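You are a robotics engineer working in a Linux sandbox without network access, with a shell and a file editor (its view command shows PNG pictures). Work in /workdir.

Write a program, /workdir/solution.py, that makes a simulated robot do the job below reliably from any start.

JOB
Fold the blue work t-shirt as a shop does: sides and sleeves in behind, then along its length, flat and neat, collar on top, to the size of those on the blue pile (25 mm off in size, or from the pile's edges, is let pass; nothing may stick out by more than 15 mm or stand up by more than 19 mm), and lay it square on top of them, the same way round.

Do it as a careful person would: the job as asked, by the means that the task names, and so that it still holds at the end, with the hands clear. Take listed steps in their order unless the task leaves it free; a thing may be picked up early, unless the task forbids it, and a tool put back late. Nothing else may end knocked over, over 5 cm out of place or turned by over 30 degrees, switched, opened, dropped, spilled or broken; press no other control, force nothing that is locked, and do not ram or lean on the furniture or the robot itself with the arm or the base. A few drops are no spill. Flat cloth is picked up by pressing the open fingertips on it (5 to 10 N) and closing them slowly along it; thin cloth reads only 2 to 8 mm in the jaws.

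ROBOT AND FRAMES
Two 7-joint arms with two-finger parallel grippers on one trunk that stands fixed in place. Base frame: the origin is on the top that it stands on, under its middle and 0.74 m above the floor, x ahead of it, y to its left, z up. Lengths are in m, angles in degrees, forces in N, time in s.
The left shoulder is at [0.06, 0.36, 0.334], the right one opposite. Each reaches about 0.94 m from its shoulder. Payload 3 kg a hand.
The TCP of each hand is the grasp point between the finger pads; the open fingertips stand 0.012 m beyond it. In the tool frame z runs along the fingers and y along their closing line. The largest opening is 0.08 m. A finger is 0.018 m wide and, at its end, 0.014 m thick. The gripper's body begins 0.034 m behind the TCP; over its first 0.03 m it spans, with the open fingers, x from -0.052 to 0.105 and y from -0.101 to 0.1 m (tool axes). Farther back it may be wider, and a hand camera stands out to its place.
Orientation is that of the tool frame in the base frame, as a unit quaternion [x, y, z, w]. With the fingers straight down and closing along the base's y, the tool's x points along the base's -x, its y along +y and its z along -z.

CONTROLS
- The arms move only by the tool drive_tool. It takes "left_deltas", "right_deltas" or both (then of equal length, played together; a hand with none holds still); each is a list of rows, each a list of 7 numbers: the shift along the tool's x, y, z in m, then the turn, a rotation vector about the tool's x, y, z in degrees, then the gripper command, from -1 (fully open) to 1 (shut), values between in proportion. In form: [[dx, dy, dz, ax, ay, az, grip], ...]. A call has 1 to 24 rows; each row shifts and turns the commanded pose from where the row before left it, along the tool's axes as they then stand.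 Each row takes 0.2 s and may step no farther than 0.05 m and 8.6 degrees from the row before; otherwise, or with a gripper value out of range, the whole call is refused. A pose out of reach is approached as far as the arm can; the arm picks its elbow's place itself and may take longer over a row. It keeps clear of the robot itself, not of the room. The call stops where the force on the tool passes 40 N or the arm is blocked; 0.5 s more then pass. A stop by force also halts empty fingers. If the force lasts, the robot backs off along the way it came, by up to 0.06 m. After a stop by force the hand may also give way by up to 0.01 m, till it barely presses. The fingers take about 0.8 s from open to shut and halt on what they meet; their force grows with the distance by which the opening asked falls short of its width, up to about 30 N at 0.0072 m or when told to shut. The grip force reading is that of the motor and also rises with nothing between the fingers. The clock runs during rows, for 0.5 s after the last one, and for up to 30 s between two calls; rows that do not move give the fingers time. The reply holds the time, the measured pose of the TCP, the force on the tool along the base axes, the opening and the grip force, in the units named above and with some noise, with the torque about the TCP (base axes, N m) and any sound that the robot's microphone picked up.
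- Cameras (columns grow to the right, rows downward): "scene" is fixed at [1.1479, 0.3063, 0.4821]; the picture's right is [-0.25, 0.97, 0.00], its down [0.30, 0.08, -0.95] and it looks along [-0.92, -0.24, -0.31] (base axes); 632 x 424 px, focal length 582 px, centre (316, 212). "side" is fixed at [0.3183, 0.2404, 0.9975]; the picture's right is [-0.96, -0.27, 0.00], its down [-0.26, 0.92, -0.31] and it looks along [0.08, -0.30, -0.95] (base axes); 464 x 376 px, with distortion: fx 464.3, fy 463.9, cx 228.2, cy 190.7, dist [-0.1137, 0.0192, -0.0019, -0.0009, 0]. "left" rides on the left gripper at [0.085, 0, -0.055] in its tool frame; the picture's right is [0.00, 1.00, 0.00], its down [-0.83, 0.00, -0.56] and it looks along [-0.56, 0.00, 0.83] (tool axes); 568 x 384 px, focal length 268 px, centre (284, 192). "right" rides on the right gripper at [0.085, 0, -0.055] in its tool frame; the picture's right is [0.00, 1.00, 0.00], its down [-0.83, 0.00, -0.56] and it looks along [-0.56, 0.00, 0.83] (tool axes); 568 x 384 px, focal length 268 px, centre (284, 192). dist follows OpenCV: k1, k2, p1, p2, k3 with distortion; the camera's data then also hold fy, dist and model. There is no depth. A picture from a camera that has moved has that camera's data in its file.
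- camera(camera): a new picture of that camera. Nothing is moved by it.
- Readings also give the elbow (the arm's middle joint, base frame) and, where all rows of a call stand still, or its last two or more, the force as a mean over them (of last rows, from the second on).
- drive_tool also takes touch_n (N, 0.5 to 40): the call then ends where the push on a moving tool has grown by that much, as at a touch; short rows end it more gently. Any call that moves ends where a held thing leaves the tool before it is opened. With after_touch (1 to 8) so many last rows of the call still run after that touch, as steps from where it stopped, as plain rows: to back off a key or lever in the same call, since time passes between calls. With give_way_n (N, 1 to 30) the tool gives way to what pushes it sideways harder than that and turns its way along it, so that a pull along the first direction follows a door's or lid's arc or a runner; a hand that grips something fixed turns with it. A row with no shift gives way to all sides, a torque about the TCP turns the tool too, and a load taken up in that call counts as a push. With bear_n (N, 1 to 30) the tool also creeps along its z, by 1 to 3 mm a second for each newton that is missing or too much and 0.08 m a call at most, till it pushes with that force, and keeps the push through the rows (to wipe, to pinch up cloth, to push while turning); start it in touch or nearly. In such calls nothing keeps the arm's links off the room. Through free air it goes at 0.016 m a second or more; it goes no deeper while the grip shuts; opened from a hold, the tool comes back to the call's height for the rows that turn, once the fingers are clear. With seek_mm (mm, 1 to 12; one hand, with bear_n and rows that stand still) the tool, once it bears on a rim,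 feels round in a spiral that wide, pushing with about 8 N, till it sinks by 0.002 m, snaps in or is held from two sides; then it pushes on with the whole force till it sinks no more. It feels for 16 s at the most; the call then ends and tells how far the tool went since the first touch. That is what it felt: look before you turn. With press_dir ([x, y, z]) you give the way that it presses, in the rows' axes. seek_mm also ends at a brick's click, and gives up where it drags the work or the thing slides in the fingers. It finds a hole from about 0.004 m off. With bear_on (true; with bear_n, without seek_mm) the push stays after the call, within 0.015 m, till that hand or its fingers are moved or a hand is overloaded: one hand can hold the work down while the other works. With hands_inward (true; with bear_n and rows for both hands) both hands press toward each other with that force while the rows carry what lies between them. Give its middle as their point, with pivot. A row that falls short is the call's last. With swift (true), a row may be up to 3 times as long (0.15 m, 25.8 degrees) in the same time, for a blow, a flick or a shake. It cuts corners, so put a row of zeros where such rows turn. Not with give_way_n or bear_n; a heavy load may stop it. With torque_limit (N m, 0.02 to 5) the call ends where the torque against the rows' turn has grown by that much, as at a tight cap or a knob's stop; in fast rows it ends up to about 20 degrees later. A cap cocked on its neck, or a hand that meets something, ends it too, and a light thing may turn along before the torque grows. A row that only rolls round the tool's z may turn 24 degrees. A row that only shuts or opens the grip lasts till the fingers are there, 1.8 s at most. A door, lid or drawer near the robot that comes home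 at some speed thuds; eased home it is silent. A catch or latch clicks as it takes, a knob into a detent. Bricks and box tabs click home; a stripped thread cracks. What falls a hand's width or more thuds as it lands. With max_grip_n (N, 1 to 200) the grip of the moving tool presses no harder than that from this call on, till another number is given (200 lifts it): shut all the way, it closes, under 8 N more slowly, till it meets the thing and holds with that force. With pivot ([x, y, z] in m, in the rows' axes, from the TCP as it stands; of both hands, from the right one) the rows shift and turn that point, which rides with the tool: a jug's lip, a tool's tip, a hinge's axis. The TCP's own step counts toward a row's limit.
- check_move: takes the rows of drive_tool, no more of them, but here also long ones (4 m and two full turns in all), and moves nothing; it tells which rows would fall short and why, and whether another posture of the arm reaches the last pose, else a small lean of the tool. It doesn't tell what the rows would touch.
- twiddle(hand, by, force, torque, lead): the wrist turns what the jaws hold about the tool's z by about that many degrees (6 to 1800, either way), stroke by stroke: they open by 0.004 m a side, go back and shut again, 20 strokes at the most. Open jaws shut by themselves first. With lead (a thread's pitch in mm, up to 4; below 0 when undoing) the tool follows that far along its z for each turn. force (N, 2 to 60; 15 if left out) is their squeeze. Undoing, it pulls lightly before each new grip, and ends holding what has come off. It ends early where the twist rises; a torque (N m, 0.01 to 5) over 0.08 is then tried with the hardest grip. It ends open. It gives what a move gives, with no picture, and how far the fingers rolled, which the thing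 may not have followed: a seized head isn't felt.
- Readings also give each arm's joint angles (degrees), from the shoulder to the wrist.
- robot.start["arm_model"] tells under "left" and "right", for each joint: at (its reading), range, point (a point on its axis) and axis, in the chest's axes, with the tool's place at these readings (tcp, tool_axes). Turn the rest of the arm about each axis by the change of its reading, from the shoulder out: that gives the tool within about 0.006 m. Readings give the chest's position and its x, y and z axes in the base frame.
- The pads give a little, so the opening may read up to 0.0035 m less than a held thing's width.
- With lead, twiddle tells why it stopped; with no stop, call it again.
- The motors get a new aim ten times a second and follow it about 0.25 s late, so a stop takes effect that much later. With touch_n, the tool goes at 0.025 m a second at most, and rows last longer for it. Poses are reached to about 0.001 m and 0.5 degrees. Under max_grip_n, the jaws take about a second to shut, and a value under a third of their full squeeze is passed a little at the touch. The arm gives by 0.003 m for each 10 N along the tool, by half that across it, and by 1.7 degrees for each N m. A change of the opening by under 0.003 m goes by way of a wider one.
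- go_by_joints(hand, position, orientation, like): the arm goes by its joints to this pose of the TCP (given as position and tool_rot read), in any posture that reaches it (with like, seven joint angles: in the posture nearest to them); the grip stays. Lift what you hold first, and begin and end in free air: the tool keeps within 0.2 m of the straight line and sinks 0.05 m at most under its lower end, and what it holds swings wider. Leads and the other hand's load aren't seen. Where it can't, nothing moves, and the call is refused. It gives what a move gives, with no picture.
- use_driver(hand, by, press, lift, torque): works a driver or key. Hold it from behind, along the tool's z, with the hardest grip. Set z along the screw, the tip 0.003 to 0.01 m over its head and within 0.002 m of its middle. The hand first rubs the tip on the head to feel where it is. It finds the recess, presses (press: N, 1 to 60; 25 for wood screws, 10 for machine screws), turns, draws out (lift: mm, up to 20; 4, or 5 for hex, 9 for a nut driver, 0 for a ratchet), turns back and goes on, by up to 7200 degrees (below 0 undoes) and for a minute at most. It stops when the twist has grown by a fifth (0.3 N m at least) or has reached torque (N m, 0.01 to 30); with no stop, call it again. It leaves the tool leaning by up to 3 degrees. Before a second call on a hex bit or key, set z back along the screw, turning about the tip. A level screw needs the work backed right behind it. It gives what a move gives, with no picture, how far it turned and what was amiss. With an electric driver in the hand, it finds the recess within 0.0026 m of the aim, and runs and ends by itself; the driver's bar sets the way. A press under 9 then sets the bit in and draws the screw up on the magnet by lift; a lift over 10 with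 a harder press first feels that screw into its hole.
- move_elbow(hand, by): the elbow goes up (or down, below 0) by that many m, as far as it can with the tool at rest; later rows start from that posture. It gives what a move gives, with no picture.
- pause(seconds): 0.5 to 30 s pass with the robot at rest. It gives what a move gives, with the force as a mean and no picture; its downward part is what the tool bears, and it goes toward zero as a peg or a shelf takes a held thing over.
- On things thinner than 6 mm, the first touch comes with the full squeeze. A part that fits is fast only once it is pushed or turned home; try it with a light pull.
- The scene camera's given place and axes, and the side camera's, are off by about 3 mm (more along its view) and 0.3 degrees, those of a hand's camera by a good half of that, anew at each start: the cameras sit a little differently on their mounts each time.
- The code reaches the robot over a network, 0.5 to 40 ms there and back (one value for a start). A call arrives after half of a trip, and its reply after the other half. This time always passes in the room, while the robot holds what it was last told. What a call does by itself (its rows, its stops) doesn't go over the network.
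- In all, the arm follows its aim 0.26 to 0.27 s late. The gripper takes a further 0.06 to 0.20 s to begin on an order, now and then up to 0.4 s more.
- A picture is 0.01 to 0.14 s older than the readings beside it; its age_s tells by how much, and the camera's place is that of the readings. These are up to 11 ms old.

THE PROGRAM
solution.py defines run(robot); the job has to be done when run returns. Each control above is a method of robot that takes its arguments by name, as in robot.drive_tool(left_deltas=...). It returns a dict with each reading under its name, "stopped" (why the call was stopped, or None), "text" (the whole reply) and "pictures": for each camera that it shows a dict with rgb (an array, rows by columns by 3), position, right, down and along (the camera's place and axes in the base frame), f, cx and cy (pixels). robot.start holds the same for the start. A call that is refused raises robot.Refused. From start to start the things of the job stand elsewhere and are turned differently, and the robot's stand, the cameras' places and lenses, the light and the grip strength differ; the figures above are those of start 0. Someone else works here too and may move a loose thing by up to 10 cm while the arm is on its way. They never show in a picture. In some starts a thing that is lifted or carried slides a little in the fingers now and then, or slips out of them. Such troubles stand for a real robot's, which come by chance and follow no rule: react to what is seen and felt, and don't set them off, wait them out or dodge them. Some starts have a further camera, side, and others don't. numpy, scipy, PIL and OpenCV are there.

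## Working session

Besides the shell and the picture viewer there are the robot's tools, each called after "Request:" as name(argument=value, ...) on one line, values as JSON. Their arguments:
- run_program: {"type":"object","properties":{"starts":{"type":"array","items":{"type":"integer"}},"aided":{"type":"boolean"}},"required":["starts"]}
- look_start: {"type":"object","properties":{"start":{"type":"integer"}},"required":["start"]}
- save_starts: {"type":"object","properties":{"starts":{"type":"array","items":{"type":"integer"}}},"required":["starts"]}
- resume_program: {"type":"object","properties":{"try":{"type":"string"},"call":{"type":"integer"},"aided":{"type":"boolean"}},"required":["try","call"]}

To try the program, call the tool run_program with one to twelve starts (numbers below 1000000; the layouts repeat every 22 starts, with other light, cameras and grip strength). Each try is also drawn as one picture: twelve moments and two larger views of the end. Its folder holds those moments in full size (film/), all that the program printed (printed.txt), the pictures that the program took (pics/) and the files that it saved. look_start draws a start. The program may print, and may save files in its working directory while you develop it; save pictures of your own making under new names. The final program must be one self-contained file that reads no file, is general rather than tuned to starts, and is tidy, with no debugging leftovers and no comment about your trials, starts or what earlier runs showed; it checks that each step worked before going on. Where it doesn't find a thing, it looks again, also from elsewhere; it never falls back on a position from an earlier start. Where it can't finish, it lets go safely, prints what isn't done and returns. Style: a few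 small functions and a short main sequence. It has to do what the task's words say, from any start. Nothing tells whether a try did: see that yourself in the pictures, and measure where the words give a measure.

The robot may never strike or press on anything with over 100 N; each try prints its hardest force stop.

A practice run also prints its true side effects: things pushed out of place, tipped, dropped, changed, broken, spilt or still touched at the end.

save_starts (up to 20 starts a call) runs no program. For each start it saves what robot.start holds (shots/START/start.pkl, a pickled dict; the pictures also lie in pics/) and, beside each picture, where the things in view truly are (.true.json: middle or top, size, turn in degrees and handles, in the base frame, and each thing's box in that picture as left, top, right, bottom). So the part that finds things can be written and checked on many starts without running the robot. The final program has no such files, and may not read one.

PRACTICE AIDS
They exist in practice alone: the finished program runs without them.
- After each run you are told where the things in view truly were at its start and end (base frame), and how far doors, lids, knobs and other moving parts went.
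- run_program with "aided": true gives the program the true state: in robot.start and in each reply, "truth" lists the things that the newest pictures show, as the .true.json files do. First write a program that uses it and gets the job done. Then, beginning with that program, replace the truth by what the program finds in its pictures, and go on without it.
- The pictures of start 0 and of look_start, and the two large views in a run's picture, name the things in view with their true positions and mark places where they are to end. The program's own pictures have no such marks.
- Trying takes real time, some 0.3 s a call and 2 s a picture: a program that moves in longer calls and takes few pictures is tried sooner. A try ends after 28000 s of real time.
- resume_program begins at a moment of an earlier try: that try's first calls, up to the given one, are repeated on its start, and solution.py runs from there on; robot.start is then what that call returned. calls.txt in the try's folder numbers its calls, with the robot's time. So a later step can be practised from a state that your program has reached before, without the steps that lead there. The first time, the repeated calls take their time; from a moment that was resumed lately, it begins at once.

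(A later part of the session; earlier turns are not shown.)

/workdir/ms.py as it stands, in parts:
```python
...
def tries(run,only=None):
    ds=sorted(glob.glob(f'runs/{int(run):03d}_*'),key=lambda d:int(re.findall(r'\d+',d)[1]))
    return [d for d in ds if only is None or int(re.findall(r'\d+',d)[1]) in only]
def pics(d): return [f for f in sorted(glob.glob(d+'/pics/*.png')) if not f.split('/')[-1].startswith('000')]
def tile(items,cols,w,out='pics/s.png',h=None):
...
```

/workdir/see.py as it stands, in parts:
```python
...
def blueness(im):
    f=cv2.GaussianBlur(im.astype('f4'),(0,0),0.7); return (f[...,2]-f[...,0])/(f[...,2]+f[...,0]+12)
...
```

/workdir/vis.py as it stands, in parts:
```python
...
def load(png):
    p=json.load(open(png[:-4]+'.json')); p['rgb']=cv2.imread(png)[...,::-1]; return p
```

```bash
cd /workdir; cat > crop.py <<'E'
"""crop.py RUN:starts idxlist cols w : crops round the shirt's true box"""
import sys,cv2,json,numpy as np,ms,os
from see import blueness
from scipy import ndimage as ndi
run,_,only=sys.argv[1].partition(':'); only=[int(x) for x in only.split(',')] if only else None
items=[]
for d in ms.tries(run,only):
    P=ms.pics(d)
    for i in sys.argv[2].split(','):
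        if not -len(P)<=int(i)<len(P): items.append((i,None)); continue
        f=P[int(i)]; im=cv2.imread(f); j=f[:-4]+'.true.json'; b=None
        if os.path.exists(j): b=next((t['box'] for t in json.load(open(j))['things'] if 'blue' in t['name']),None)
        if b is None:
            lab,n=ndi.label(ndi.binary_opening(blueness(im[...,::-1])>0.15,iterations=5)); O=ndi.find_objects(lab)
            O=[o for o in O if (o[0].stop-o[0].start)*(o[1].stop-o[1].start)>3000] or O
            o=min(O,key=lambda o:abs((o[1].start+o[1].stop)/2-im.shape[1]*float(os.environ.get('CX',0.4)))); b=[o[1].start,o[0].start,o[1].stop,o[0].stop]
        m=15; items.append((d.split('start')[-1]+' #'+i,im[max(0,b[1]-m):b[3]+m,max(0,b[0]-m):b[2]+m]))
ms.tile(items,int(sys.argv[3]),int(sys.argv[4]))
E
python3 crop.py 11:3,4,7,9 9,12,14,15 4 470; for s in 0 1 2 3 4 7 8 9 11; do echo "$s $(head -1 runs/011_start$s/log.txt | cut -c28-75) $(grep -A2 -E '\] (pinch|mid up)' runs/011_start$s/log.txt | grep -v '^--' | awk '/^\[/{printf "|%s ", $4} /^   [lr]/{for(i=1;i<=NF;i++) if($i=="w") printf "%s ", $(i+1)}')"; done; grep -E 'pic (9|12|15) ' runs/011_start4/log.txt
```

```text
0  'type': 'R', 'w5': 0.06, 'in5': 0.02, 'w6': 0.0 |25.4] 0.0042 0.0044 |49.6] 0.0038 0.0062 |77.4] 0.0074 0.0065 |80.5] 0.0072 0.0065 |99.0] 0.0102 0.0405 
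1  'type': 'E', 'w5': 0.06, 'in5': 0.02, 'w6': 0.0 |19.6] 0.0034 0.0024 |40.5] 0.0034 0.0031 |69.0] 0.0056 0.0041 |74.1] 0.0055 0.004 |91.1] 0.0064 0.0402 
2  'type': 'R', 'w5': 0.08, 'in5': 0.02, 'w6': 0.0 |20.2] 0.0036 0.0025 |40.6] 0.0037 0.0045 |67.3] 0.0072 0.0065 |71.3] 0.0071 0.0064 |83.1] 0.0034 0.0401 
3  'type': 'E', 'w5': 0.08, 'in5': 0.03, 'w6': 0.0 |20.2] 0.0039 0.0036 |39.8] 0.0039 0.0047 |65.8] 0.0103 0.0035 |72.8] 0.0098 0.0031 |89.5] 0.0043 0.0407 
4  'type': 'R', 'w5': 0.04, 'in5': 0.012, 'w6': 0. |19.6] 0.0038 0.0025 |40.8] 0.0036 0.0039 |68.0] 0.0039 0.0041 |74.0] 0.0039 0.0037 |89.7] 0.0037 0.0399 
7  'type': 'E', 'w5': 0.06, 'in5': 0.012, 'w6': 0. |20.8] 0.003 0.0051 |41.9] 0.0027 0.0053 |69.6] 0.0042 0.0045 |75.3] 0.004 0.0043 |91.5] 0.0066 0.0408 
8  'type': 'R', 'w5': 0.06, 'in5': 0.03, 'w6': 0.0 |20.0] 0.0034 0.0025 |41.5] 0.0033 0.0048 |65.9] 0.0058 0.0072 |70.6] 0.0054 0.007 |88.7] 0.006 0.0398 
9  'type': 'E', 'w5': 0.06, 'in5': 0.02, 'w6': 0.0 |24.4] 0.0034 0.0043 |45.5] 0.0034 0.0058 |73.4] 0.0073 0.0052 |78.8] 0.0068 0.0048 |98.5] 0.0077 0.04 
11  'type': 'R', 'w5': 0.06, 'in5': 0.02, 'w6': 0.0 |20.2] 0.0036 0.0027 |42.7] 0.0031 0.0034 |71.4] 0.0068 0.0052 |76.7] 0.0049 0.0048 |90.0] 0.0055 0.0399 
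  pic 9 scene 0.026 [[0.446, -0.253, 0.002], [0.433, -0.331, 0.011], [0.326, 0.153, 0.005], [0.439, 0.253, 0.001]] [0.331, 0.354, 0.002]
  pic 12 scene 0.409 [[0.195, -0.095, 0.058], [0.231, 0.065, 0.06], [0.188, 0.119, 0.187], [0.17, -0.061, 0.059]] [0.151, 0.01, 0.067]
  pic 15 scene 0.05 [[0.203, -0.091, 0.002], [0.252, 0.071, 0.002], [0.303, 0.122, 0.001], [0.181, -0.061, 0.003]] [0.17, 0.006, 0.002]
```

View /workdir/pics/s.png

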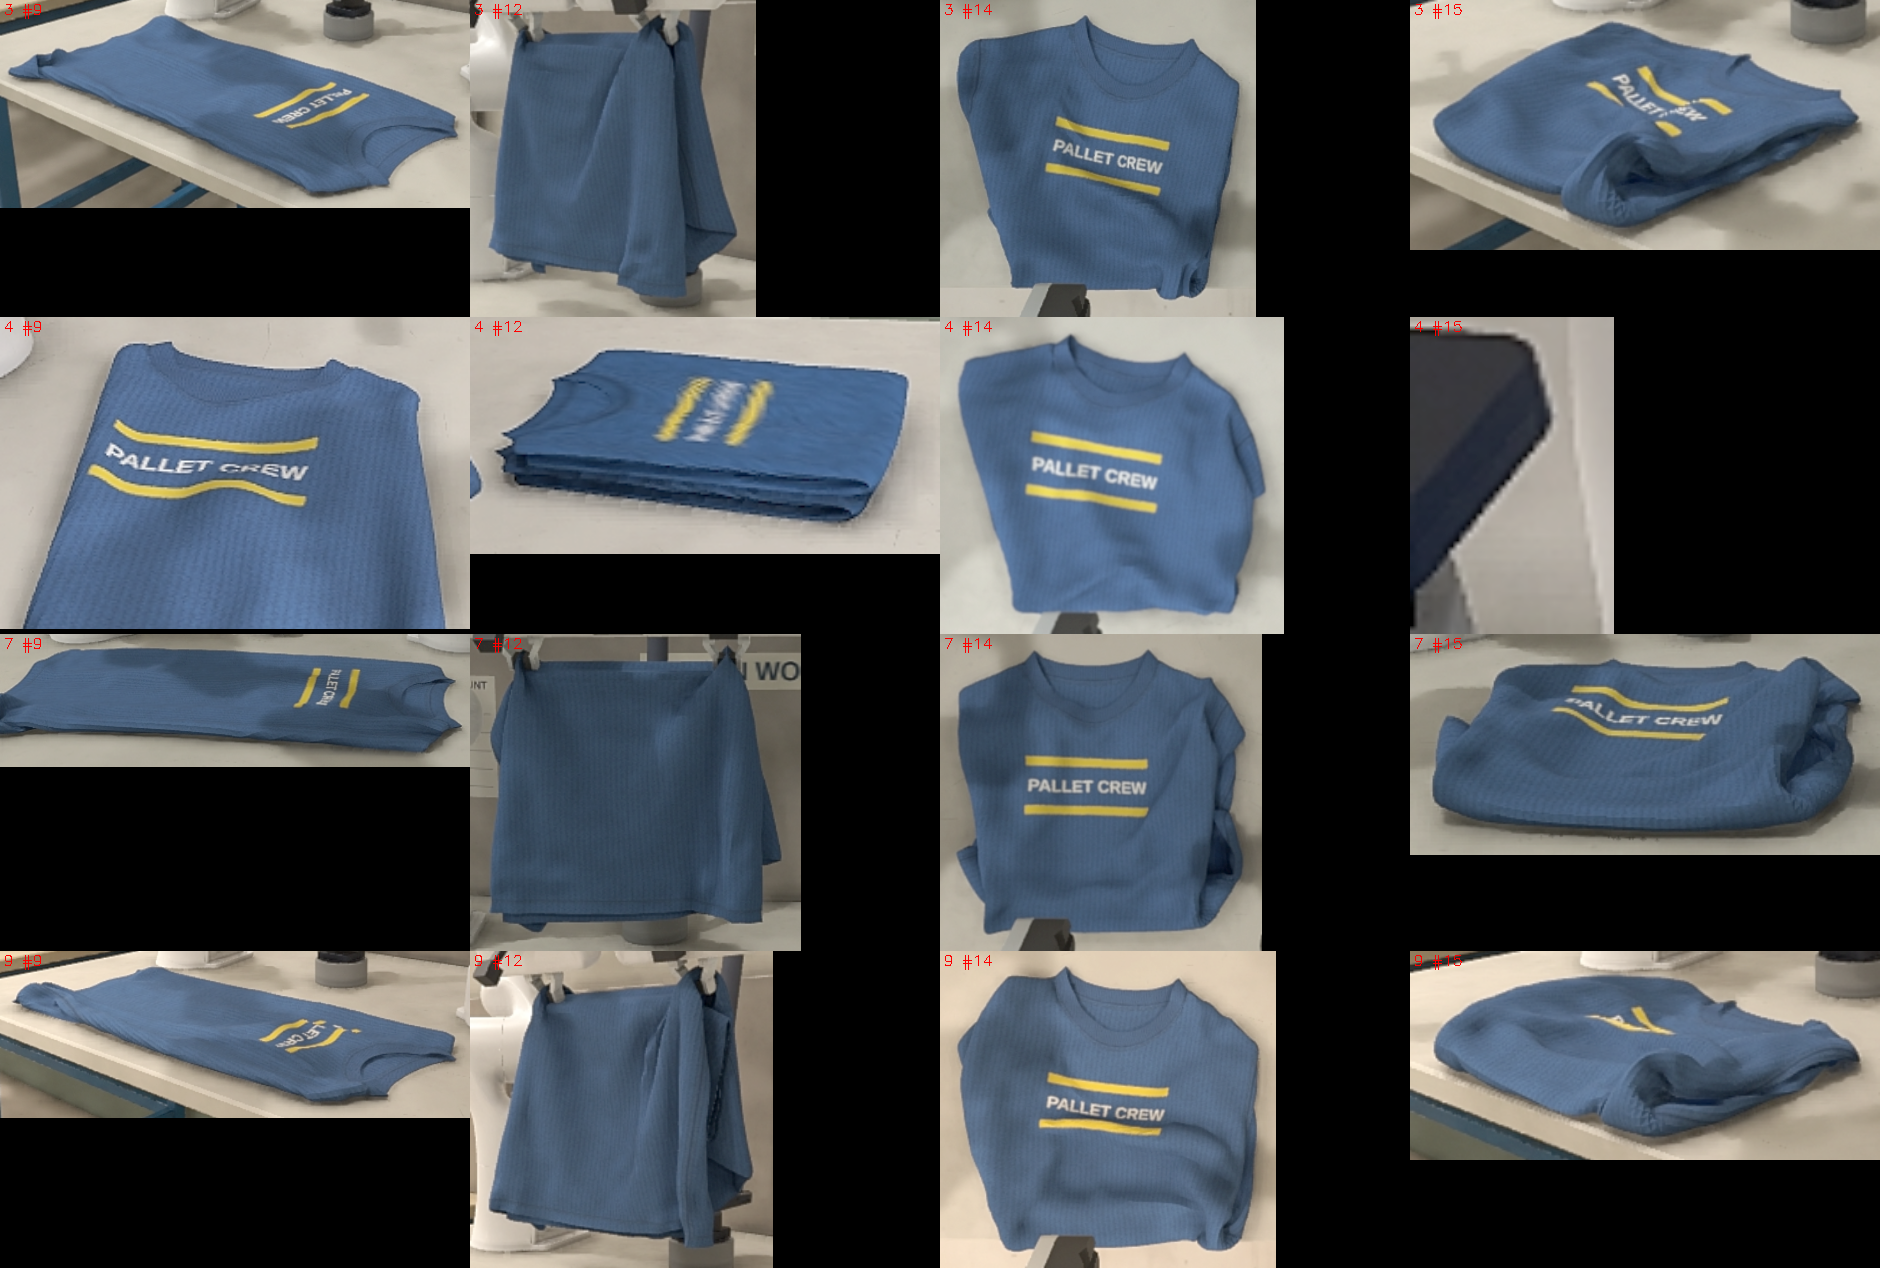

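```bash
cd /workdir && ls && cat lib.py && cat see.py
```

```text
__pycache__
crop.py
exp10.py
ids.txt
lib.py
mock.py
ms.py
pics
runs
see.py
sheet.py
sheet0.py
shots
solution.py
stages.py
start0
t.py
tv.py
vis.py
import time, pickle
import numpy as np, cv2
from scipy.spatial.transform import Rotation as Rot, Slerp
HANDS=('left','right')
import builtins
def print(*a):
    with open('log.txt','a') as f: builtins.print(*a,file=f)
DOWN=Rot.from_quat([0,1,0,0])
def ori(yaw=0,pitch=0,roll=0):
    return Rot.from_euler('z',yaw,degrees=True)*DOWN*Rot.from_euler('y',pitch,degrees=True)*Rot.from_euler('x',roll,degrees=True)
def G(w): return float(np.clip(1-w/0.04,-1,1))
def vec(a): a=np.radians(a); return np.array([np.cos(a),np.sin(a)])
class Rig:
    def __init__(s,robot):
        s.robot=robot; s.r=robot.start; s.grip={h:(1 if s.r[h+'_width']<0.016 else G(s.r[h+'_width'])) for h in HANDS}; s.t0=time.time(); s.n=0; s.k=0; s.truth=s.r.get('truth')
    def pos(s,h): return np.array(s.r[h+'_position'])
    def rot(s,h): return Rot.from_quat(s.r[h+'_tool_rot'])
    def log(s,tag='',truth=False):
        r=s.r
        print(f"[{s.n} {time.time()-s.t0:.0f}s sim {r['time_s']:.1f}] {tag}")
        for h in HANDS: print('  ',h[0],np.round(r[h+'_position'],3).tolist(),'F',r.get(h+'_mean force',r[h+'_contact_force']),'w',r[h+'_width'],'q',np.round(r[h+'_joint angles']).astype(int).tolist())
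        if truth and s.truth:
            for t in s.things(): print('    ',{k:v for k,v in t.items() if k not in('box','name','corners')})
    def things(s,name='blue'):
        T=s.truth; T=T['things'] if isinstance(T,dict) else T
        return [t for t in T if name in t['name']]
    def notes(s,text):
        for l in text.split('\n'):
            if l and not l.startswith(('hardest','time_s','left_','right_','chest','stops so far')) and 'joints allow' not in l and 'as much as was asked' not in l: print('    !',s.n,l[:260])
    def drive(s,rows,**kw):
        s.r=s.robot.drive_tool(**{h+'_deltas':np.asarray(v).tolist() for h,v in rows.items()},**kw); s.n+=1
        s.notes(s.r['text'])
        for h,v in rows.items(): s.grip[h]=float(v[-1][6])
        return s.r
    def rows(s,p,R,path):
        out=[]
        for q,Q,g in path:
            out.append([*R.inv().apply(np.array(q)-p),*(R.inv()*Q).as_rotvec(degrees=True),g]); p,R=np.array(q),Q
        return out
    def follow(s,paths,**kw):
        n=len(next(iter(paths.values()))); k=int(np.ceil(n/24)); m=int(np.ceil(n/k))
        for a in range(0,n,m):
            s.drive({h:s.rows(*((s.pos(h),s.rot(h)) if a==0 else path[a-1][:2]),path[a:a+m]) for h,path in paths.items()},**kw)
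            if s.r['stopped']: break
        return s.r
    def plan(s,goals,step=0.048,turn=8.3,hold=0):
        goals={h:(g if isinstance(g,list) else [g]) for h,g in goals.items()}
        W={}
        for h,g in goals.items():
            W[h]=[(s.pos(h),s.rot(h),s.grip[h])]
            for w in g:
                w=tuple(w)+(None,)*(3-len(w)); a=W[h][-1]
                W[h].append((a[0] if w[0] is None else np.array(w[0],float),a[1] if w[1] is None else w[1],a[2] if w[2] is None else w[2]))
        m=max(len(w) for w in W.values())
        for h in W: W[h]+=[W[h][-1]]*(m-len(W[h]))
        st=step if isinstance(step,list) else [step]*(m-1)
        cum=np.cumsum([0]+[max(1e-3,*[max(np.linalg.norm(w[i+1][0]-w[i][0])/st[i],np.degrees((w[i][1].inv()*w[i+1][1]).magnitude())/turn) for w in W.values()]) for i in range(m-1)])
        inc=np.array([0.6]+[1]*max(0,int(np.ceil(cum[-1]-1.45)))+[0.6,0.25]); T=np.minimum(np.cumsum(inc)/inc.sum(),1)*cum[-1]
        paths={}
        for h,w in W.items():
            P=np.stack([np.interp(T,cum,[a[0][k] for a in w]) for k in range(3)],1); R=Slerp(cum,Rot.concatenate([a[1] for a in w]))(T)
            idx=np.clip(np.searchsorted(cum,T),1,m-1)
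            paths[h]=[(P[i],R[i],w[idx[i]][2]) for i in range(len(T))]; paths[h][-1]=w[-1]; paths[h]+=[w[-1]]*hold
        return paths
    def go(s,step=0.048,turn=8.3,hold=0,**goals):
        kw={k:goals.pop(k) for k in list(goals) if k not in HANDS}
        return s.follow(s.plan(goals,step,turn,hold),**kw)
    def check(s,tag,**goals):
        rows={h+'_deltas':s.rows(s.pos(h),s.rot(h),[(p,R,s.grip[h]) for p,R in g]) for h,g in goals.items()}
        try: print(tag,':',s.robot.check_move(**{k:np.array(v).tolist() for k,v in rows.items()})['text'][:600])
        except Exception as e: print(tag,'refused',e)
        s.n+=1
    def cam(s,*cs):
        for c in cs:
            r={'pictures':{}}
            try: r=s.robot.camera(camera=c)
            except s.robot.Refused: continue
            s.n+=1
            if 'truth' in r:
                s.truth=r['truth']; T=s.things()
                print('  pic',s.k,c,*([T[0].get(k) for k in ('top_z','own_corners','neck')] if T and c==cs[-1] else []))
            s.k+=1
        return r['pictures'].get(c)
    def still(s,hands,grips,**kw):
        return s.drive({h:[[0,0,0,0,0,0,a] for a in grips] for h in hands},**kw)
def startid(robot):
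    ids=eval(open('/workdir/ids.txt').read()); p=robot.start['left_position'][:2]
    i=min(ids,key=lambda k:np.hypot(ids[k][0]-p[0],ids[k][1]-p[1])); return i
BASE={'left':np.array([0.06,0.36]),'right':np.array([0.06,-0.36])}
def lean(h,p,yaw,tilt):
    r=np.array(p[:2])-BASE[h]; r/=np.linalg.norm(r)
    return Rot.from_rotvec(np.radians(tilt)*np.array([-r[1],r[0],0]))*ori(yaw)
import numpy as np, cv2
from scipy import ndimage as ndi
RES=0.002; X0,Y0=-0.1,-0.7; SHAPE=(430,900)
def topview(p,z):
    X,Y=np.meshgrid(X0+RES*np.arange(SHAPE[0]),Y0+RES*np.arange(SHAPE[1]),indexing='ij')
    d=np.stack([X,Y,np.full_like(X,z)],-1)-p['position']; w=np.maximum(d@np.array(p['along']),1e-3)
    u=p['cx']-.5+p['f']*(d@np.array(p['right']))/w; v=p['cy']-.5+p['f']*(d@np.array(p['down']))/w
    return cv2.remap(np.ascontiguousarray(p['rgb']),u.astype('f4'),v.astype('f4'),cv2.INTER_LINEAR)
def xy(rc): return np.asarray(rc)*RES+[X0,Y0]
def rc(p): return (np.asarray(p)-[X0,Y0])/RES
def blueness(im):
    f=cv2.GaussianBlur(im.astype('f4'),(0,0),0.7); return (f[...,2]-f[...,0])/(f[...,2]+f[...,0]+12)
def blobs(im):
    b=blueness(im); m=ndi.binary_opening(ndi.binary_fill_holes(ndi.binary_closing(b>0.13,iterations=1)),iterations=1)
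    lab,n=ndi.label(m); out=[]
    for i in range(1,n+1):
        k=lab==i
        if k.sum()*RES**2>0.02: out.append((k,k&(b<-0.25)))
    return out
def outline(mask):
    c=max(cv2.findContours(mask.astype('u1'),cv2.RETR_EXTERNAL,cv2.CHAIN_APPROX_NONE)[0],key=len)[:,0,::-1]
    return xy(ndi.gaussian_filter1d(c.astype(float),1,axis=0,mode='wrap'))
def axes(a):
    a=np.radians(a); return np.array([[np.cos(a),np.sin(a)],[-np.sin(a),np.cos(a)]])
TOPS=np.array([0,.03,.055,.076,.092,.2125]); TOPT=np.array([.022,.02,.013,0,.013,.063])
def find_collar(mask,half=0.19):
    """origin between the collar tips, heading of collar->hem, misfit"""
    D=(ndi.distance_transform_edt(~mask)-ndi.distance_transform_edt(mask))*RES
    s=np.linspace(-half,half,51); T=np.stack([np.interp(abs(s),TOPS,TOPT),s],1)
    def best(O,angles,order):
        out=[]
        for a in angles:
            A=axes(a); P=rc(O(A)[:,None]+np.r_[T,T[::5]+[0.04,0]]@A); d=ndi.map_coordinates(D,[P[...,0],P[...,1]],order=order,cval=1)
            cost=np.minimum(abs(d[:,:51]),0.015).mean(1)+0.02*(d[:,51:]>0).mean(1); i=cost.argmin(); out.append((cost[i],a,*O(A)[i]))
        return np.array(min(out))
    C=outline(mask)[::2]; b=best(lambda A:C-TOPT[0]*A[0],np.arange(-180,180,3),0)
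    off=np.mgrid[-.008:.0081:.001,-.008:.0081:.001].reshape(2,-1).T
    b=best(lambda A:b[2:]+off,b[1]+np.arange(-3,3.1,.5),1)
    return b[2:],b[1],b[0]
def edge_along(mask,p,d,reach=0.06):
    """first cloth point coming from outside along direction d through p"""
    k=np.arange(-reach,reach,0.0005); P=rc(p+k[:,None]*d); v=ndi.map_coordinates(mask.astype('f4'),P.T,order=1)>0.5
    return p+k[v.argmax()]*d if v.any() else None
def box(mask,toward):
    """centre, heading of the long axis (nearest to `toward`), length, width"""
    C=outline(mask); best=None
    for a in toward+np.arange(-30,30.1,0.5):
        s=C@axes(a)[1]; lo,hi=np.percentile(s,[12,88])
        if best is None or hi-lo<best[0]: best=(hi-lo,a,(lo+hi)/2)
    w,a,m=best; t=C@axes(a)[0]
    return np.array([(t.min()+t.max())/2,m])@axes(a),a,np.ptp(t),w
```

```bash
cd /workdir && cat stages.py && cat solution.py && cat mock.py && cat ms.py tv.py crop.py
```

```text
from lib import *
from see import *
def P3(p,z): return np.array([p[0],p[1],z])
def seq(*W): return {h:[w[h] for w in W] for h in W[0]}
def Z(a): return Rot.from_euler('z',a,degrees=True)
def tilt(heading,deg):
    """fingertips swing toward this heading"""
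    return Rot.from_rotvec(np.radians(deg)*P3(vec(heading-90),0))
LOOK=ori(0,34)
def shirt(g,h,z=0.004,near=(0.35,0.05)):
    im=topview(g.cam(h),z); B=[b[0] for b in blobs(im)]
    return min(B,key=lambda b:np.linalg.norm(xy(np.argwhere(b).mean(0))-near))
def pinch(g,hands,force=6,z=0.0165,wait=3):
    g.go(step=0.015,**{h:(P3(g.pos(h),z),) for h in hands})
    g.still(hands,[g.grip[hands[0]]]*wait+[1],bear_n=force); g.log('pinch')
def stage_slide(g,V):
    g.go(left=([0.38,0.6,0.42],LOOK,1),right=([0.42,0.05,0.45],LOOK,-1)); g.cam('left'); g.pile=g.things('folded')[0]
    for k in range(3):
        m=shirt(g,'right'); o,a,e=find_collar(m); print('collar',o,a,e); A=axes(a)
        def clear(d,r): return np.linalg.norm(o+np.array([0.045+d,0.135])@A-BASE['left'])>r
        if clear(0,0.30): return m,o,a
        d=next(d for d in np.arange(0,0.3,0.005) if clear(d,0.325)); print('slide',d)
        loc={'left':np.array(V.get('pl',[0.215,0.11])),'right':np.array([0.16,-0.19])}
        def at(h,z): return (P3(o+loc[h]@A,z),ori(a+45 if h=='left' else a+70),1)
        g.go(**{h:[at(h,0.14),at(h,0.032)] for h in HANDS}); g.log('over')
        for h in HANDS: g.drive({h:[[0,0,0.005,0,0,0,1]]*5},touch_n=2)
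        g.log('touch')
        paths=g.plan({h:(g.pos(h)+P3(d*A[0],0),) for h in HANDS},step=V.get('vs',0.016))
        paths={h:[(g.pos(h),g.rot(h),1)]+p for h,p in paths.items()}
        g.follow(paths,bear_n=V.get('fs',3)); g.log('slid')
        g.go(left=[(g.pos('left')+[0,0,0.08],),([0.47,0.4,0.25],ori(30),G(V['w']))],right=[(g.pos('right')+[0,0,0.08],),([0.40,0.05,0.36],LOOK,G(V['w']))])
def stage_shoulders(g,V,m,o,a):
    A=axes(a)
    P={h:edge_along(m,o+np.array([0.033,s])@A,A[0])+V['inset']*A[0] for h,s in (('left',V.get('sl',0.13)),('right',-V.get('sr',0.135)))}; print(P)
    g.go(**{h:[(P3(P[h]+[0.02,0],0.1),ori(a+90)),(P3(P[h],0.035),)] for h in HANDS})
    pinch(g,HANDS)
    span=np.linalg.norm(P['left']-P['right']); c=(P['left']+P['right'])/2; b=V.get('beta',0)
    def both(c,z,a,roll=0,pitch=0,b=0): 
        u=vec(a+90); return {h:(P3(c+k*span/2*u,z),tilt(a,roll)*ori(a+90+b*(k>0),pitch)) for h,k in (('left',1),('right',-1))}
    y0=V.get('y0',-0.2); xl=V.get('xl',0.46); x0=xl-span/2
    g.go(**seq(both(c+[0.05,-0.02],0.1,a),both(np.array([0.38,-0.05]),0.42,-50,15,0,b),both(np.array([x0,y0]),0.69,-90,45,0,b)),hold=2); g.log('hang'); g.cam('scene')
    g.go(**seq(both(np.array([x0,y0+0.08]),0.59,-90,40,0,b),both(np.array([x0,0.17]),V.get('zb',0.28),-90,20,10,b))); g.log('laid'); g.cam('scene')
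    g.still(['right'],[G(0.05)])
    g.go(left=([xl,0.30,0.18],ori(0,10,20)),right=[(g.pos('right')+[0.03,-0.03,0.1],),([0.47,-0.22,0.40],LOOK,G(V['w']))]); g.log('let go B')
def stage_hem(g,V):
    m=shirt(g,'right'); x=V.get('xl',0.46)+V.get('dx',0)
    while (q:=edge_along(m,np.array([x+0.015,-0.2]),np.array([0,1.]),0.12)) is None and x>0.3: x-=0.005
    p=edge_along(m,np.array([x,-0.2]),np.array([0,1.]),0.12)+[0,V['inset']]; print('hem',p)
    g.go(right=[(P3(p,0.1),ori(0)),(P3(p,0.035),)]); pinch(g,['right'])
def line(x,z,half,pitch=0,y=0): return {'left':([x,y+half,z],ori(0,pitch)),'right':([x,y-half,z],ori(0,pitch))}
def stage_sides(g,V):
    half=min(0.28,np.linalg.norm(g.pos('left')-g.pos('right'))/2); ym=(g.pos('left')[1]+g.pos('right')[1])/2; yc=V.get('yc',0)
    g.go(**seq(line(0.47,0.2,half,0,ym),line(0.47,0.54,0.295,5,yc))); g.log('line up')
    g.drive({'left':[[0,0.005,0,0,0,0,1]]*12,'right':[[0,-0.005,0,0,0,0,1]]*12},touch_n=V.get('T',5)); g.log('taut')
    half=(g.pos('left')[1]-g.pos('right')[1])/2; print('half',half); g.cam('scene')
    h=V.get('h',0.26); xb=V.get('xb',0.21); xf=V.get('xf',0.45)
    g.go(**seq(line(0.36,h+0.15,half,25,yc),line(xb,h,half,42,yc)),step=0.04); g.log('near'); g.cam('scene')
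    g.go(**seq(line(xb+0.12,0.15,half,25,yc),line(xf,0.028,half,V.get('pe',10),yc)),step=0.035); g.log('down')
    g.still(HANDS,[G(0.035)])
    g.go(left=[(g.pos('left')+[0,0.015,0.05],),([0.47,0.4,0.25],ori(0),G(V['w5']))],right=[(g.pos('right')+[0,-0.015,0.05],),([0.44,0,0.42],LOOK,G(V['w5']))])
def stage_length(g,V):
    m=shirt(g,'right',0.008); c,a,L,W=box(m,-90); A=axes(a); print('strip',c,a,L,W); g.cam('scene')
    f=c+(V.get('Lc',0.36)-L/2)*A[0]; E=V['type']=='E'
    P={h:edge_along(m,f+k*W/2*A[1],-k*A[1])-k*V['in5']*A[1] for h,k in (('left',1),('right',-1))}; print(P)
    yaw={'left':-90*E,'right':90*E}
    g.go(**{h:[(P3(P[h]+[0,0.2 if h=='left' else -0.05],0.2),ori(a+90+yaw[h])),(P3(P[h],0.1),),(P3(P[h],0.04),)] for h in HANDS})
    pinch(g,HANDS,z=0.02,force=V.get('f5',6)); g.cam('left','right')
    span=np.linalg.norm(P['left']-P['right']); c=(P['left']+P['right'])/2
    def both(c,z,a,back=0): 
        u=vec(a+90); return {h:(P3(c+k*span/2*u,z),tilt(a+180,back)*ori(a+90+yaw[h]-90*(1-E)*0)) for h,k in (('left',1),('right',-1))}
    g.go(**seq(both(c,0.36,a),both(np.array([0.3,0]),0.42,-45,10),both(np.array([0.19,0]),0.41,0,25))); g.log('mid up'); g.cam('scene')
    g.go(**seq(both(np.array([0.21,0]),0.32,0,25),both(np.array([0.40,0]),0.13,0,25),both(np.array([0.49,0]),0.045,0,22)),step=0.035); g.log('mid down'); g.cam('scene')
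    g.still(HANDS,[G(0.04)])
    g.go(left=[(g.pos('left')+[0.03,0,0.06],),([0.42,0.1,0.36],LOOK,G(V['w6']))],right=[(g.pos('right')+[0.03,0,0.06],),([0.42,-0.35,0.3],ori(60))])
def stage_carry(g,V):
    m=shirt(g,'left',0.012,(0.3,0)); c,a,L,W=box(m,0); A=axes(a); print('packet',c,a,L,W); g.cam('scene')
    p=edge_along(m,c+L/2*A[0],-A[0],0.15)-V['in6']*A[0]; print(p)
    g.go(left=[(P3(p,0.15),ori(a-90)),(P3(p,0.045),)]); pinch(g,['left'],z=0.025,wait=4); g.cam('left')
    pc=np.array(g.pile['centre'][:2]); pa=g.pile['yaw']-90; B=axes(pa); s=pc-0.17*B[0]
    g.go(left=[(P3(p-0.13*A[0],0.2),),([0.36,0.1,0.45],),([0.42,0.4,0.47],)]); g.log('carry'); g.cam('scene')
    g.go(left=[([0.36,0.62,0.47],),(P3(s,0.45),tilt(np.degrees(np.arctan2(*(BASE['left']-s)[::-1])),20)*ori(pa-90))]); g.log('over pile'); g.cam('scene')
    g.go(left=[(P3(s+0.03*B[0],0.36),),(P3(s+0.24*B[0],0.16),tilt(pa+180,25)*ori(pa-90)),(P3(pc+0.17*B[0],0.075),)],step=0.035); g.log('on pile'); g.cam('scene')
    g.still(['left'],[G(0.04)])
    g.go(left=[(g.pos('left')+[0.03,0,0.06],),(P3(pc+[0.1,0],0.42),LOOK,-1)]); g.cam('left','scene'); g.log('end')
import sys,traceback; sys.path.insert(0,'/workdir')
from stages import *
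D=dict(w=0.05,inset=0.012,type='R',w5=0.06,in5=0.02,w6=0.06,in6=0.015)
VAR={0:dict(),1:dict(beta=35,type='E'),2:dict(beta=70,pl=[0.24,0.11],w5=0.08),3:dict(type='E',in5=0.03,w5=0.08,sr=0.18),
     4:dict(beta=35,w5=0.04,in5=0.012,h=0.24),6:dict(beta=35,sr=0.18,pe=30,f5=9),7:dict(w=0.06,inset=0.005,type='E',in5=0.012,vs=0.022),16:dict(beta=70,sr=0.18,w6=0.08,in6=0.03),
     8:dict(beta=20,y0=-0.24,in5=0.03),9:dict(beta=35,w=0.06,pe=30,type='E'),10:dict(sr=0.18,xl=0.48,dx=-0.02,w5=0.05),11:dict(beta=50,fs=5,T=8,h=0.24,w6=0.04)}
def run(robot):
    g=Rig(robot); V={**D,**VAR[startid(robot)]}; print(V)
    try:
        stage_shoulders(g,V,*stage_slide(g,V)); stage_hem(g,V); stage_sides(g,V); stage_length(g,V); stage_carry(g,V)
    except Exception: print(traceback.format_exc())
"""kinematics-free stand-in for the robot: catches Python errors and bad rows before an expensive try"""
import sys,pickle,json,numpy as np,importlib,vis
from scipy.spatial.transform import Rotation as Rot
class Mock:
    class Refused(Exception): pass
    def __init__(s,i,pics):
        s.start=pickle.load(open(f'shots/{i}/start.pkl','rb')); s.start['truth']=json.load(open(f'shots/{i}/pics/000_scene.true.json'))['things']; s.r=dict(s.start); s.pics=pics.split(",") if "," in pics else pics; s.k=0
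    def drive_tool(s,left_deltas=None,right_deltas=None,**kw):
        r=dict(s.r); r['text']=''; r['stopped']=None
        assert not(left_deltas and right_deltas) or len(left_deltas)==len(right_deltas)
        for h,rows in (('left',left_deltas),('right',right_deltas)):
            if not rows: continue
            assert 1<=len(rows)<=24
            p,R=np.array(r[h+'_position']),Rot.from_quat(r[h+'_tool_rot']); k=3 if kw.get('swift') else 1
            for a in rows:
                assert np.linalg.norm(a[:3])<=0.05*k and np.linalg.norm(a[3:6])<=8.6*k and abs(a[6])<=1,a
                p=p+R.apply(a[:3]); R=R*Rot.from_rotvec(a[3:6],degrees=True)
            r[h+'_position']=p.tolist(); r[h+'_tool_rot']=R.as_quat().tolist(); r[h+'_width']=max(0.003,0.04*(1-rows[-1][6]))
        r['time_s']+=0.2*len(left_deltas or right_deltas)+0.5; s.r=r; return r
    def check_move(s,**k): return {'text':'every row is in reach'}
    def pause(s,seconds): return s.r
    def camera(s,camera):
        import inspect; real=any(fr.function in ('shirt','look') for fr in inspect.stack()[:4]); f=s.pics[min(s.k,len(s.pics)-1)] if isinstance(s.pics,list) else s.pics; s.k+=real
        p=vis.load(f); p={k:(np.array(v) if isinstance(v,list) else v) for k,v in p.items()}
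        return {'pictures':{camera:p},'text':'','truth':s.start['truth']}
if __name__=='__main__':
    import solution
    solution.run(Mock(int(sys.argv[1]),sys.argv[2]))
"""ms.py RUN spec [cols] [w]: spec = comma list of indices into each try's pictures (start pictures left out); rows = tries"""
import sys,glob,re,cv2,numpy as np
def tries(run,only=None):
    ds=sorted(glob.glob(f'runs/{int(run):03d}_*'),key=lambda d:int(re.findall(r'\d+',d)[1]))
    return [d for d in ds if only is None or int(re.findall(r'\d+',d)[1]) in only]
def pics(d): return [f for f in sorted(glob.glob(d+'/pics/*.png')) if not f.split('/')[-1].startswith('000')]
def tile(items,cols,w,out='pics/s.png',h=None):
    h=h or int(w*0.675); ims=[]
    for name,im in items:
        c=np.zeros((h,w,3),np.uint8)
        if im is not None:
            k=min(w/im.shape[1],h/im.shape[0]); im=cv2.resize(im,None,fx=k,fy=k,interpolation=cv2.INTER_AREA if k<1 else cv2.INTER_LINEAR)[:h,:w]
            im=(255*(im/255.)**0.75).astype('u1'); c[:im.shape[0],:im.shape[1]]=im
        cv2.putText(c,name,(3,14),0,.5,(0,0,255),1); ims.append(c)
    while len(ims)%cols: ims.append(np.zeros((h,w,3),np.uint8))
    cv2.imwrite(out,np.vstack([np.hstack(ims[i:i+cols]) for i in range(0,len(ims),cols)]))
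if __name__=='__main__':
    run,_,only=sys.argv[1].partition(':'); only=[int(x) for x in only.split(',')] if only else None
    items=[]
    for d in tries(run,only):
        P=pics(d); n=d.split('start')[-1]
        if sys.argv[2]=='all': items+=[(f'{n} #{i} '+f.split('/')[-1][4:-4],cv2.imread(f)) for i,f in enumerate(P)]; continue
        for i in sys.argv[2].split(','):
            if re.fullmatch(r'-?\d+',i): i=int(i); f=P[i] if -len(P)<=i<len(P) else None
            else: f=(glob.glob(f'{d}/{i}.png')+glob.glob(f'{d}/*/{i}.png')+[None])[0]
            items.append((f'{n} #{i}',cv2.imread(f) if f else None))
    tile(items,int(sys.argv[3]) if len(sys.argv)>3 else 4,int(sys.argv[4]) if len(sys.argv)>4 else 400)
"""tv.py RUN:starts idxlist z [x0 x1 y0 y1 res cols]: gridded top views"""
import sys,cv2,numpy as np,vis,ms
run,_,only=sys.argv[1].partition(':'); only=[int(x) for x in only.split(',')] if only else None
z=float(sys.argv[3]); b=[float(a) for a in sys.argv[4:]] or [0.05,0.6,-0.55,0.4,0.001,2]
ims=[]
for d in ms.tries(run,only):
    P=ms.pics(d)
    for i in sys.argv[2].split(','):
        if not -len(P)<=int(i)<len(P): continue
        im=vis.top(vis.load(P[int(i)]),z,b[0:2],b[2:4],b[4]); im=(255*(im/255.)**0.7).astype('u1')
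        cv2.putText(im,d.split('start')[-1]+' #'+i,(30,32),0,.6,(0,0,255),2); ims.append(im)
c=int(b[5])
while len(ims)%c: ims.append(0*ims[0])
cv2.imwrite('pics/s.png',np.vstack([np.hstack(ims[i:i+c]) for i in range(0,len(ims),c)]))
"""crop.py RUN:starts idxlist cols w : crops round the shirt's true box"""
import sys,cv2,json,numpy as np,ms,os
from see import blueness
from scipy import ndimage as ndi
run,_,only=sys.argv[1].partition(':'); only=[int(x) for x in only.split(',')] if only else None
items=[]
for d in ms.tries(run,only):
    P=ms.pics(d)
    for i in sys.argv[2].split(','):
        if not -len(P)<=int(i)<len(P): items.append((i,None)); continue
        f=P[int(i)]; im=cv2.imread(f); j=f[:-4]+'.true.json'; b=None
        if os.path.exists(j): b=next((t['box'] for t in json.load(open(j))['things'] if 'blue' in t['name']),None)
        if b is None:
            lab,n=ndi.label(ndi.binary_opening(blueness(im[...,::-1])>0.15,iterations=5)); O=ndi.find_objects(lab)
            O=[o for o in O if (o[0].stop-o[0].start)*(o[1].stop-o[1].start)>3000] or O
            o=min(O,key=lambda o:abs((o[1].start+o[1].stop)/2-im.shape[1]*float(os.environ.get('CX',0.4)))); b=[o[1].start,o[0].start,o[1].stop,o[0].stop]
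        m=15; items.append((d.split('start')[-1]+' #'+i,im[max(0,b[1]-m):b[3]+m,max(0,b[0]-m):b[2]+m]))
ms.tile(items,int(sys.argv[3]),int(sys.argv[4]))
```

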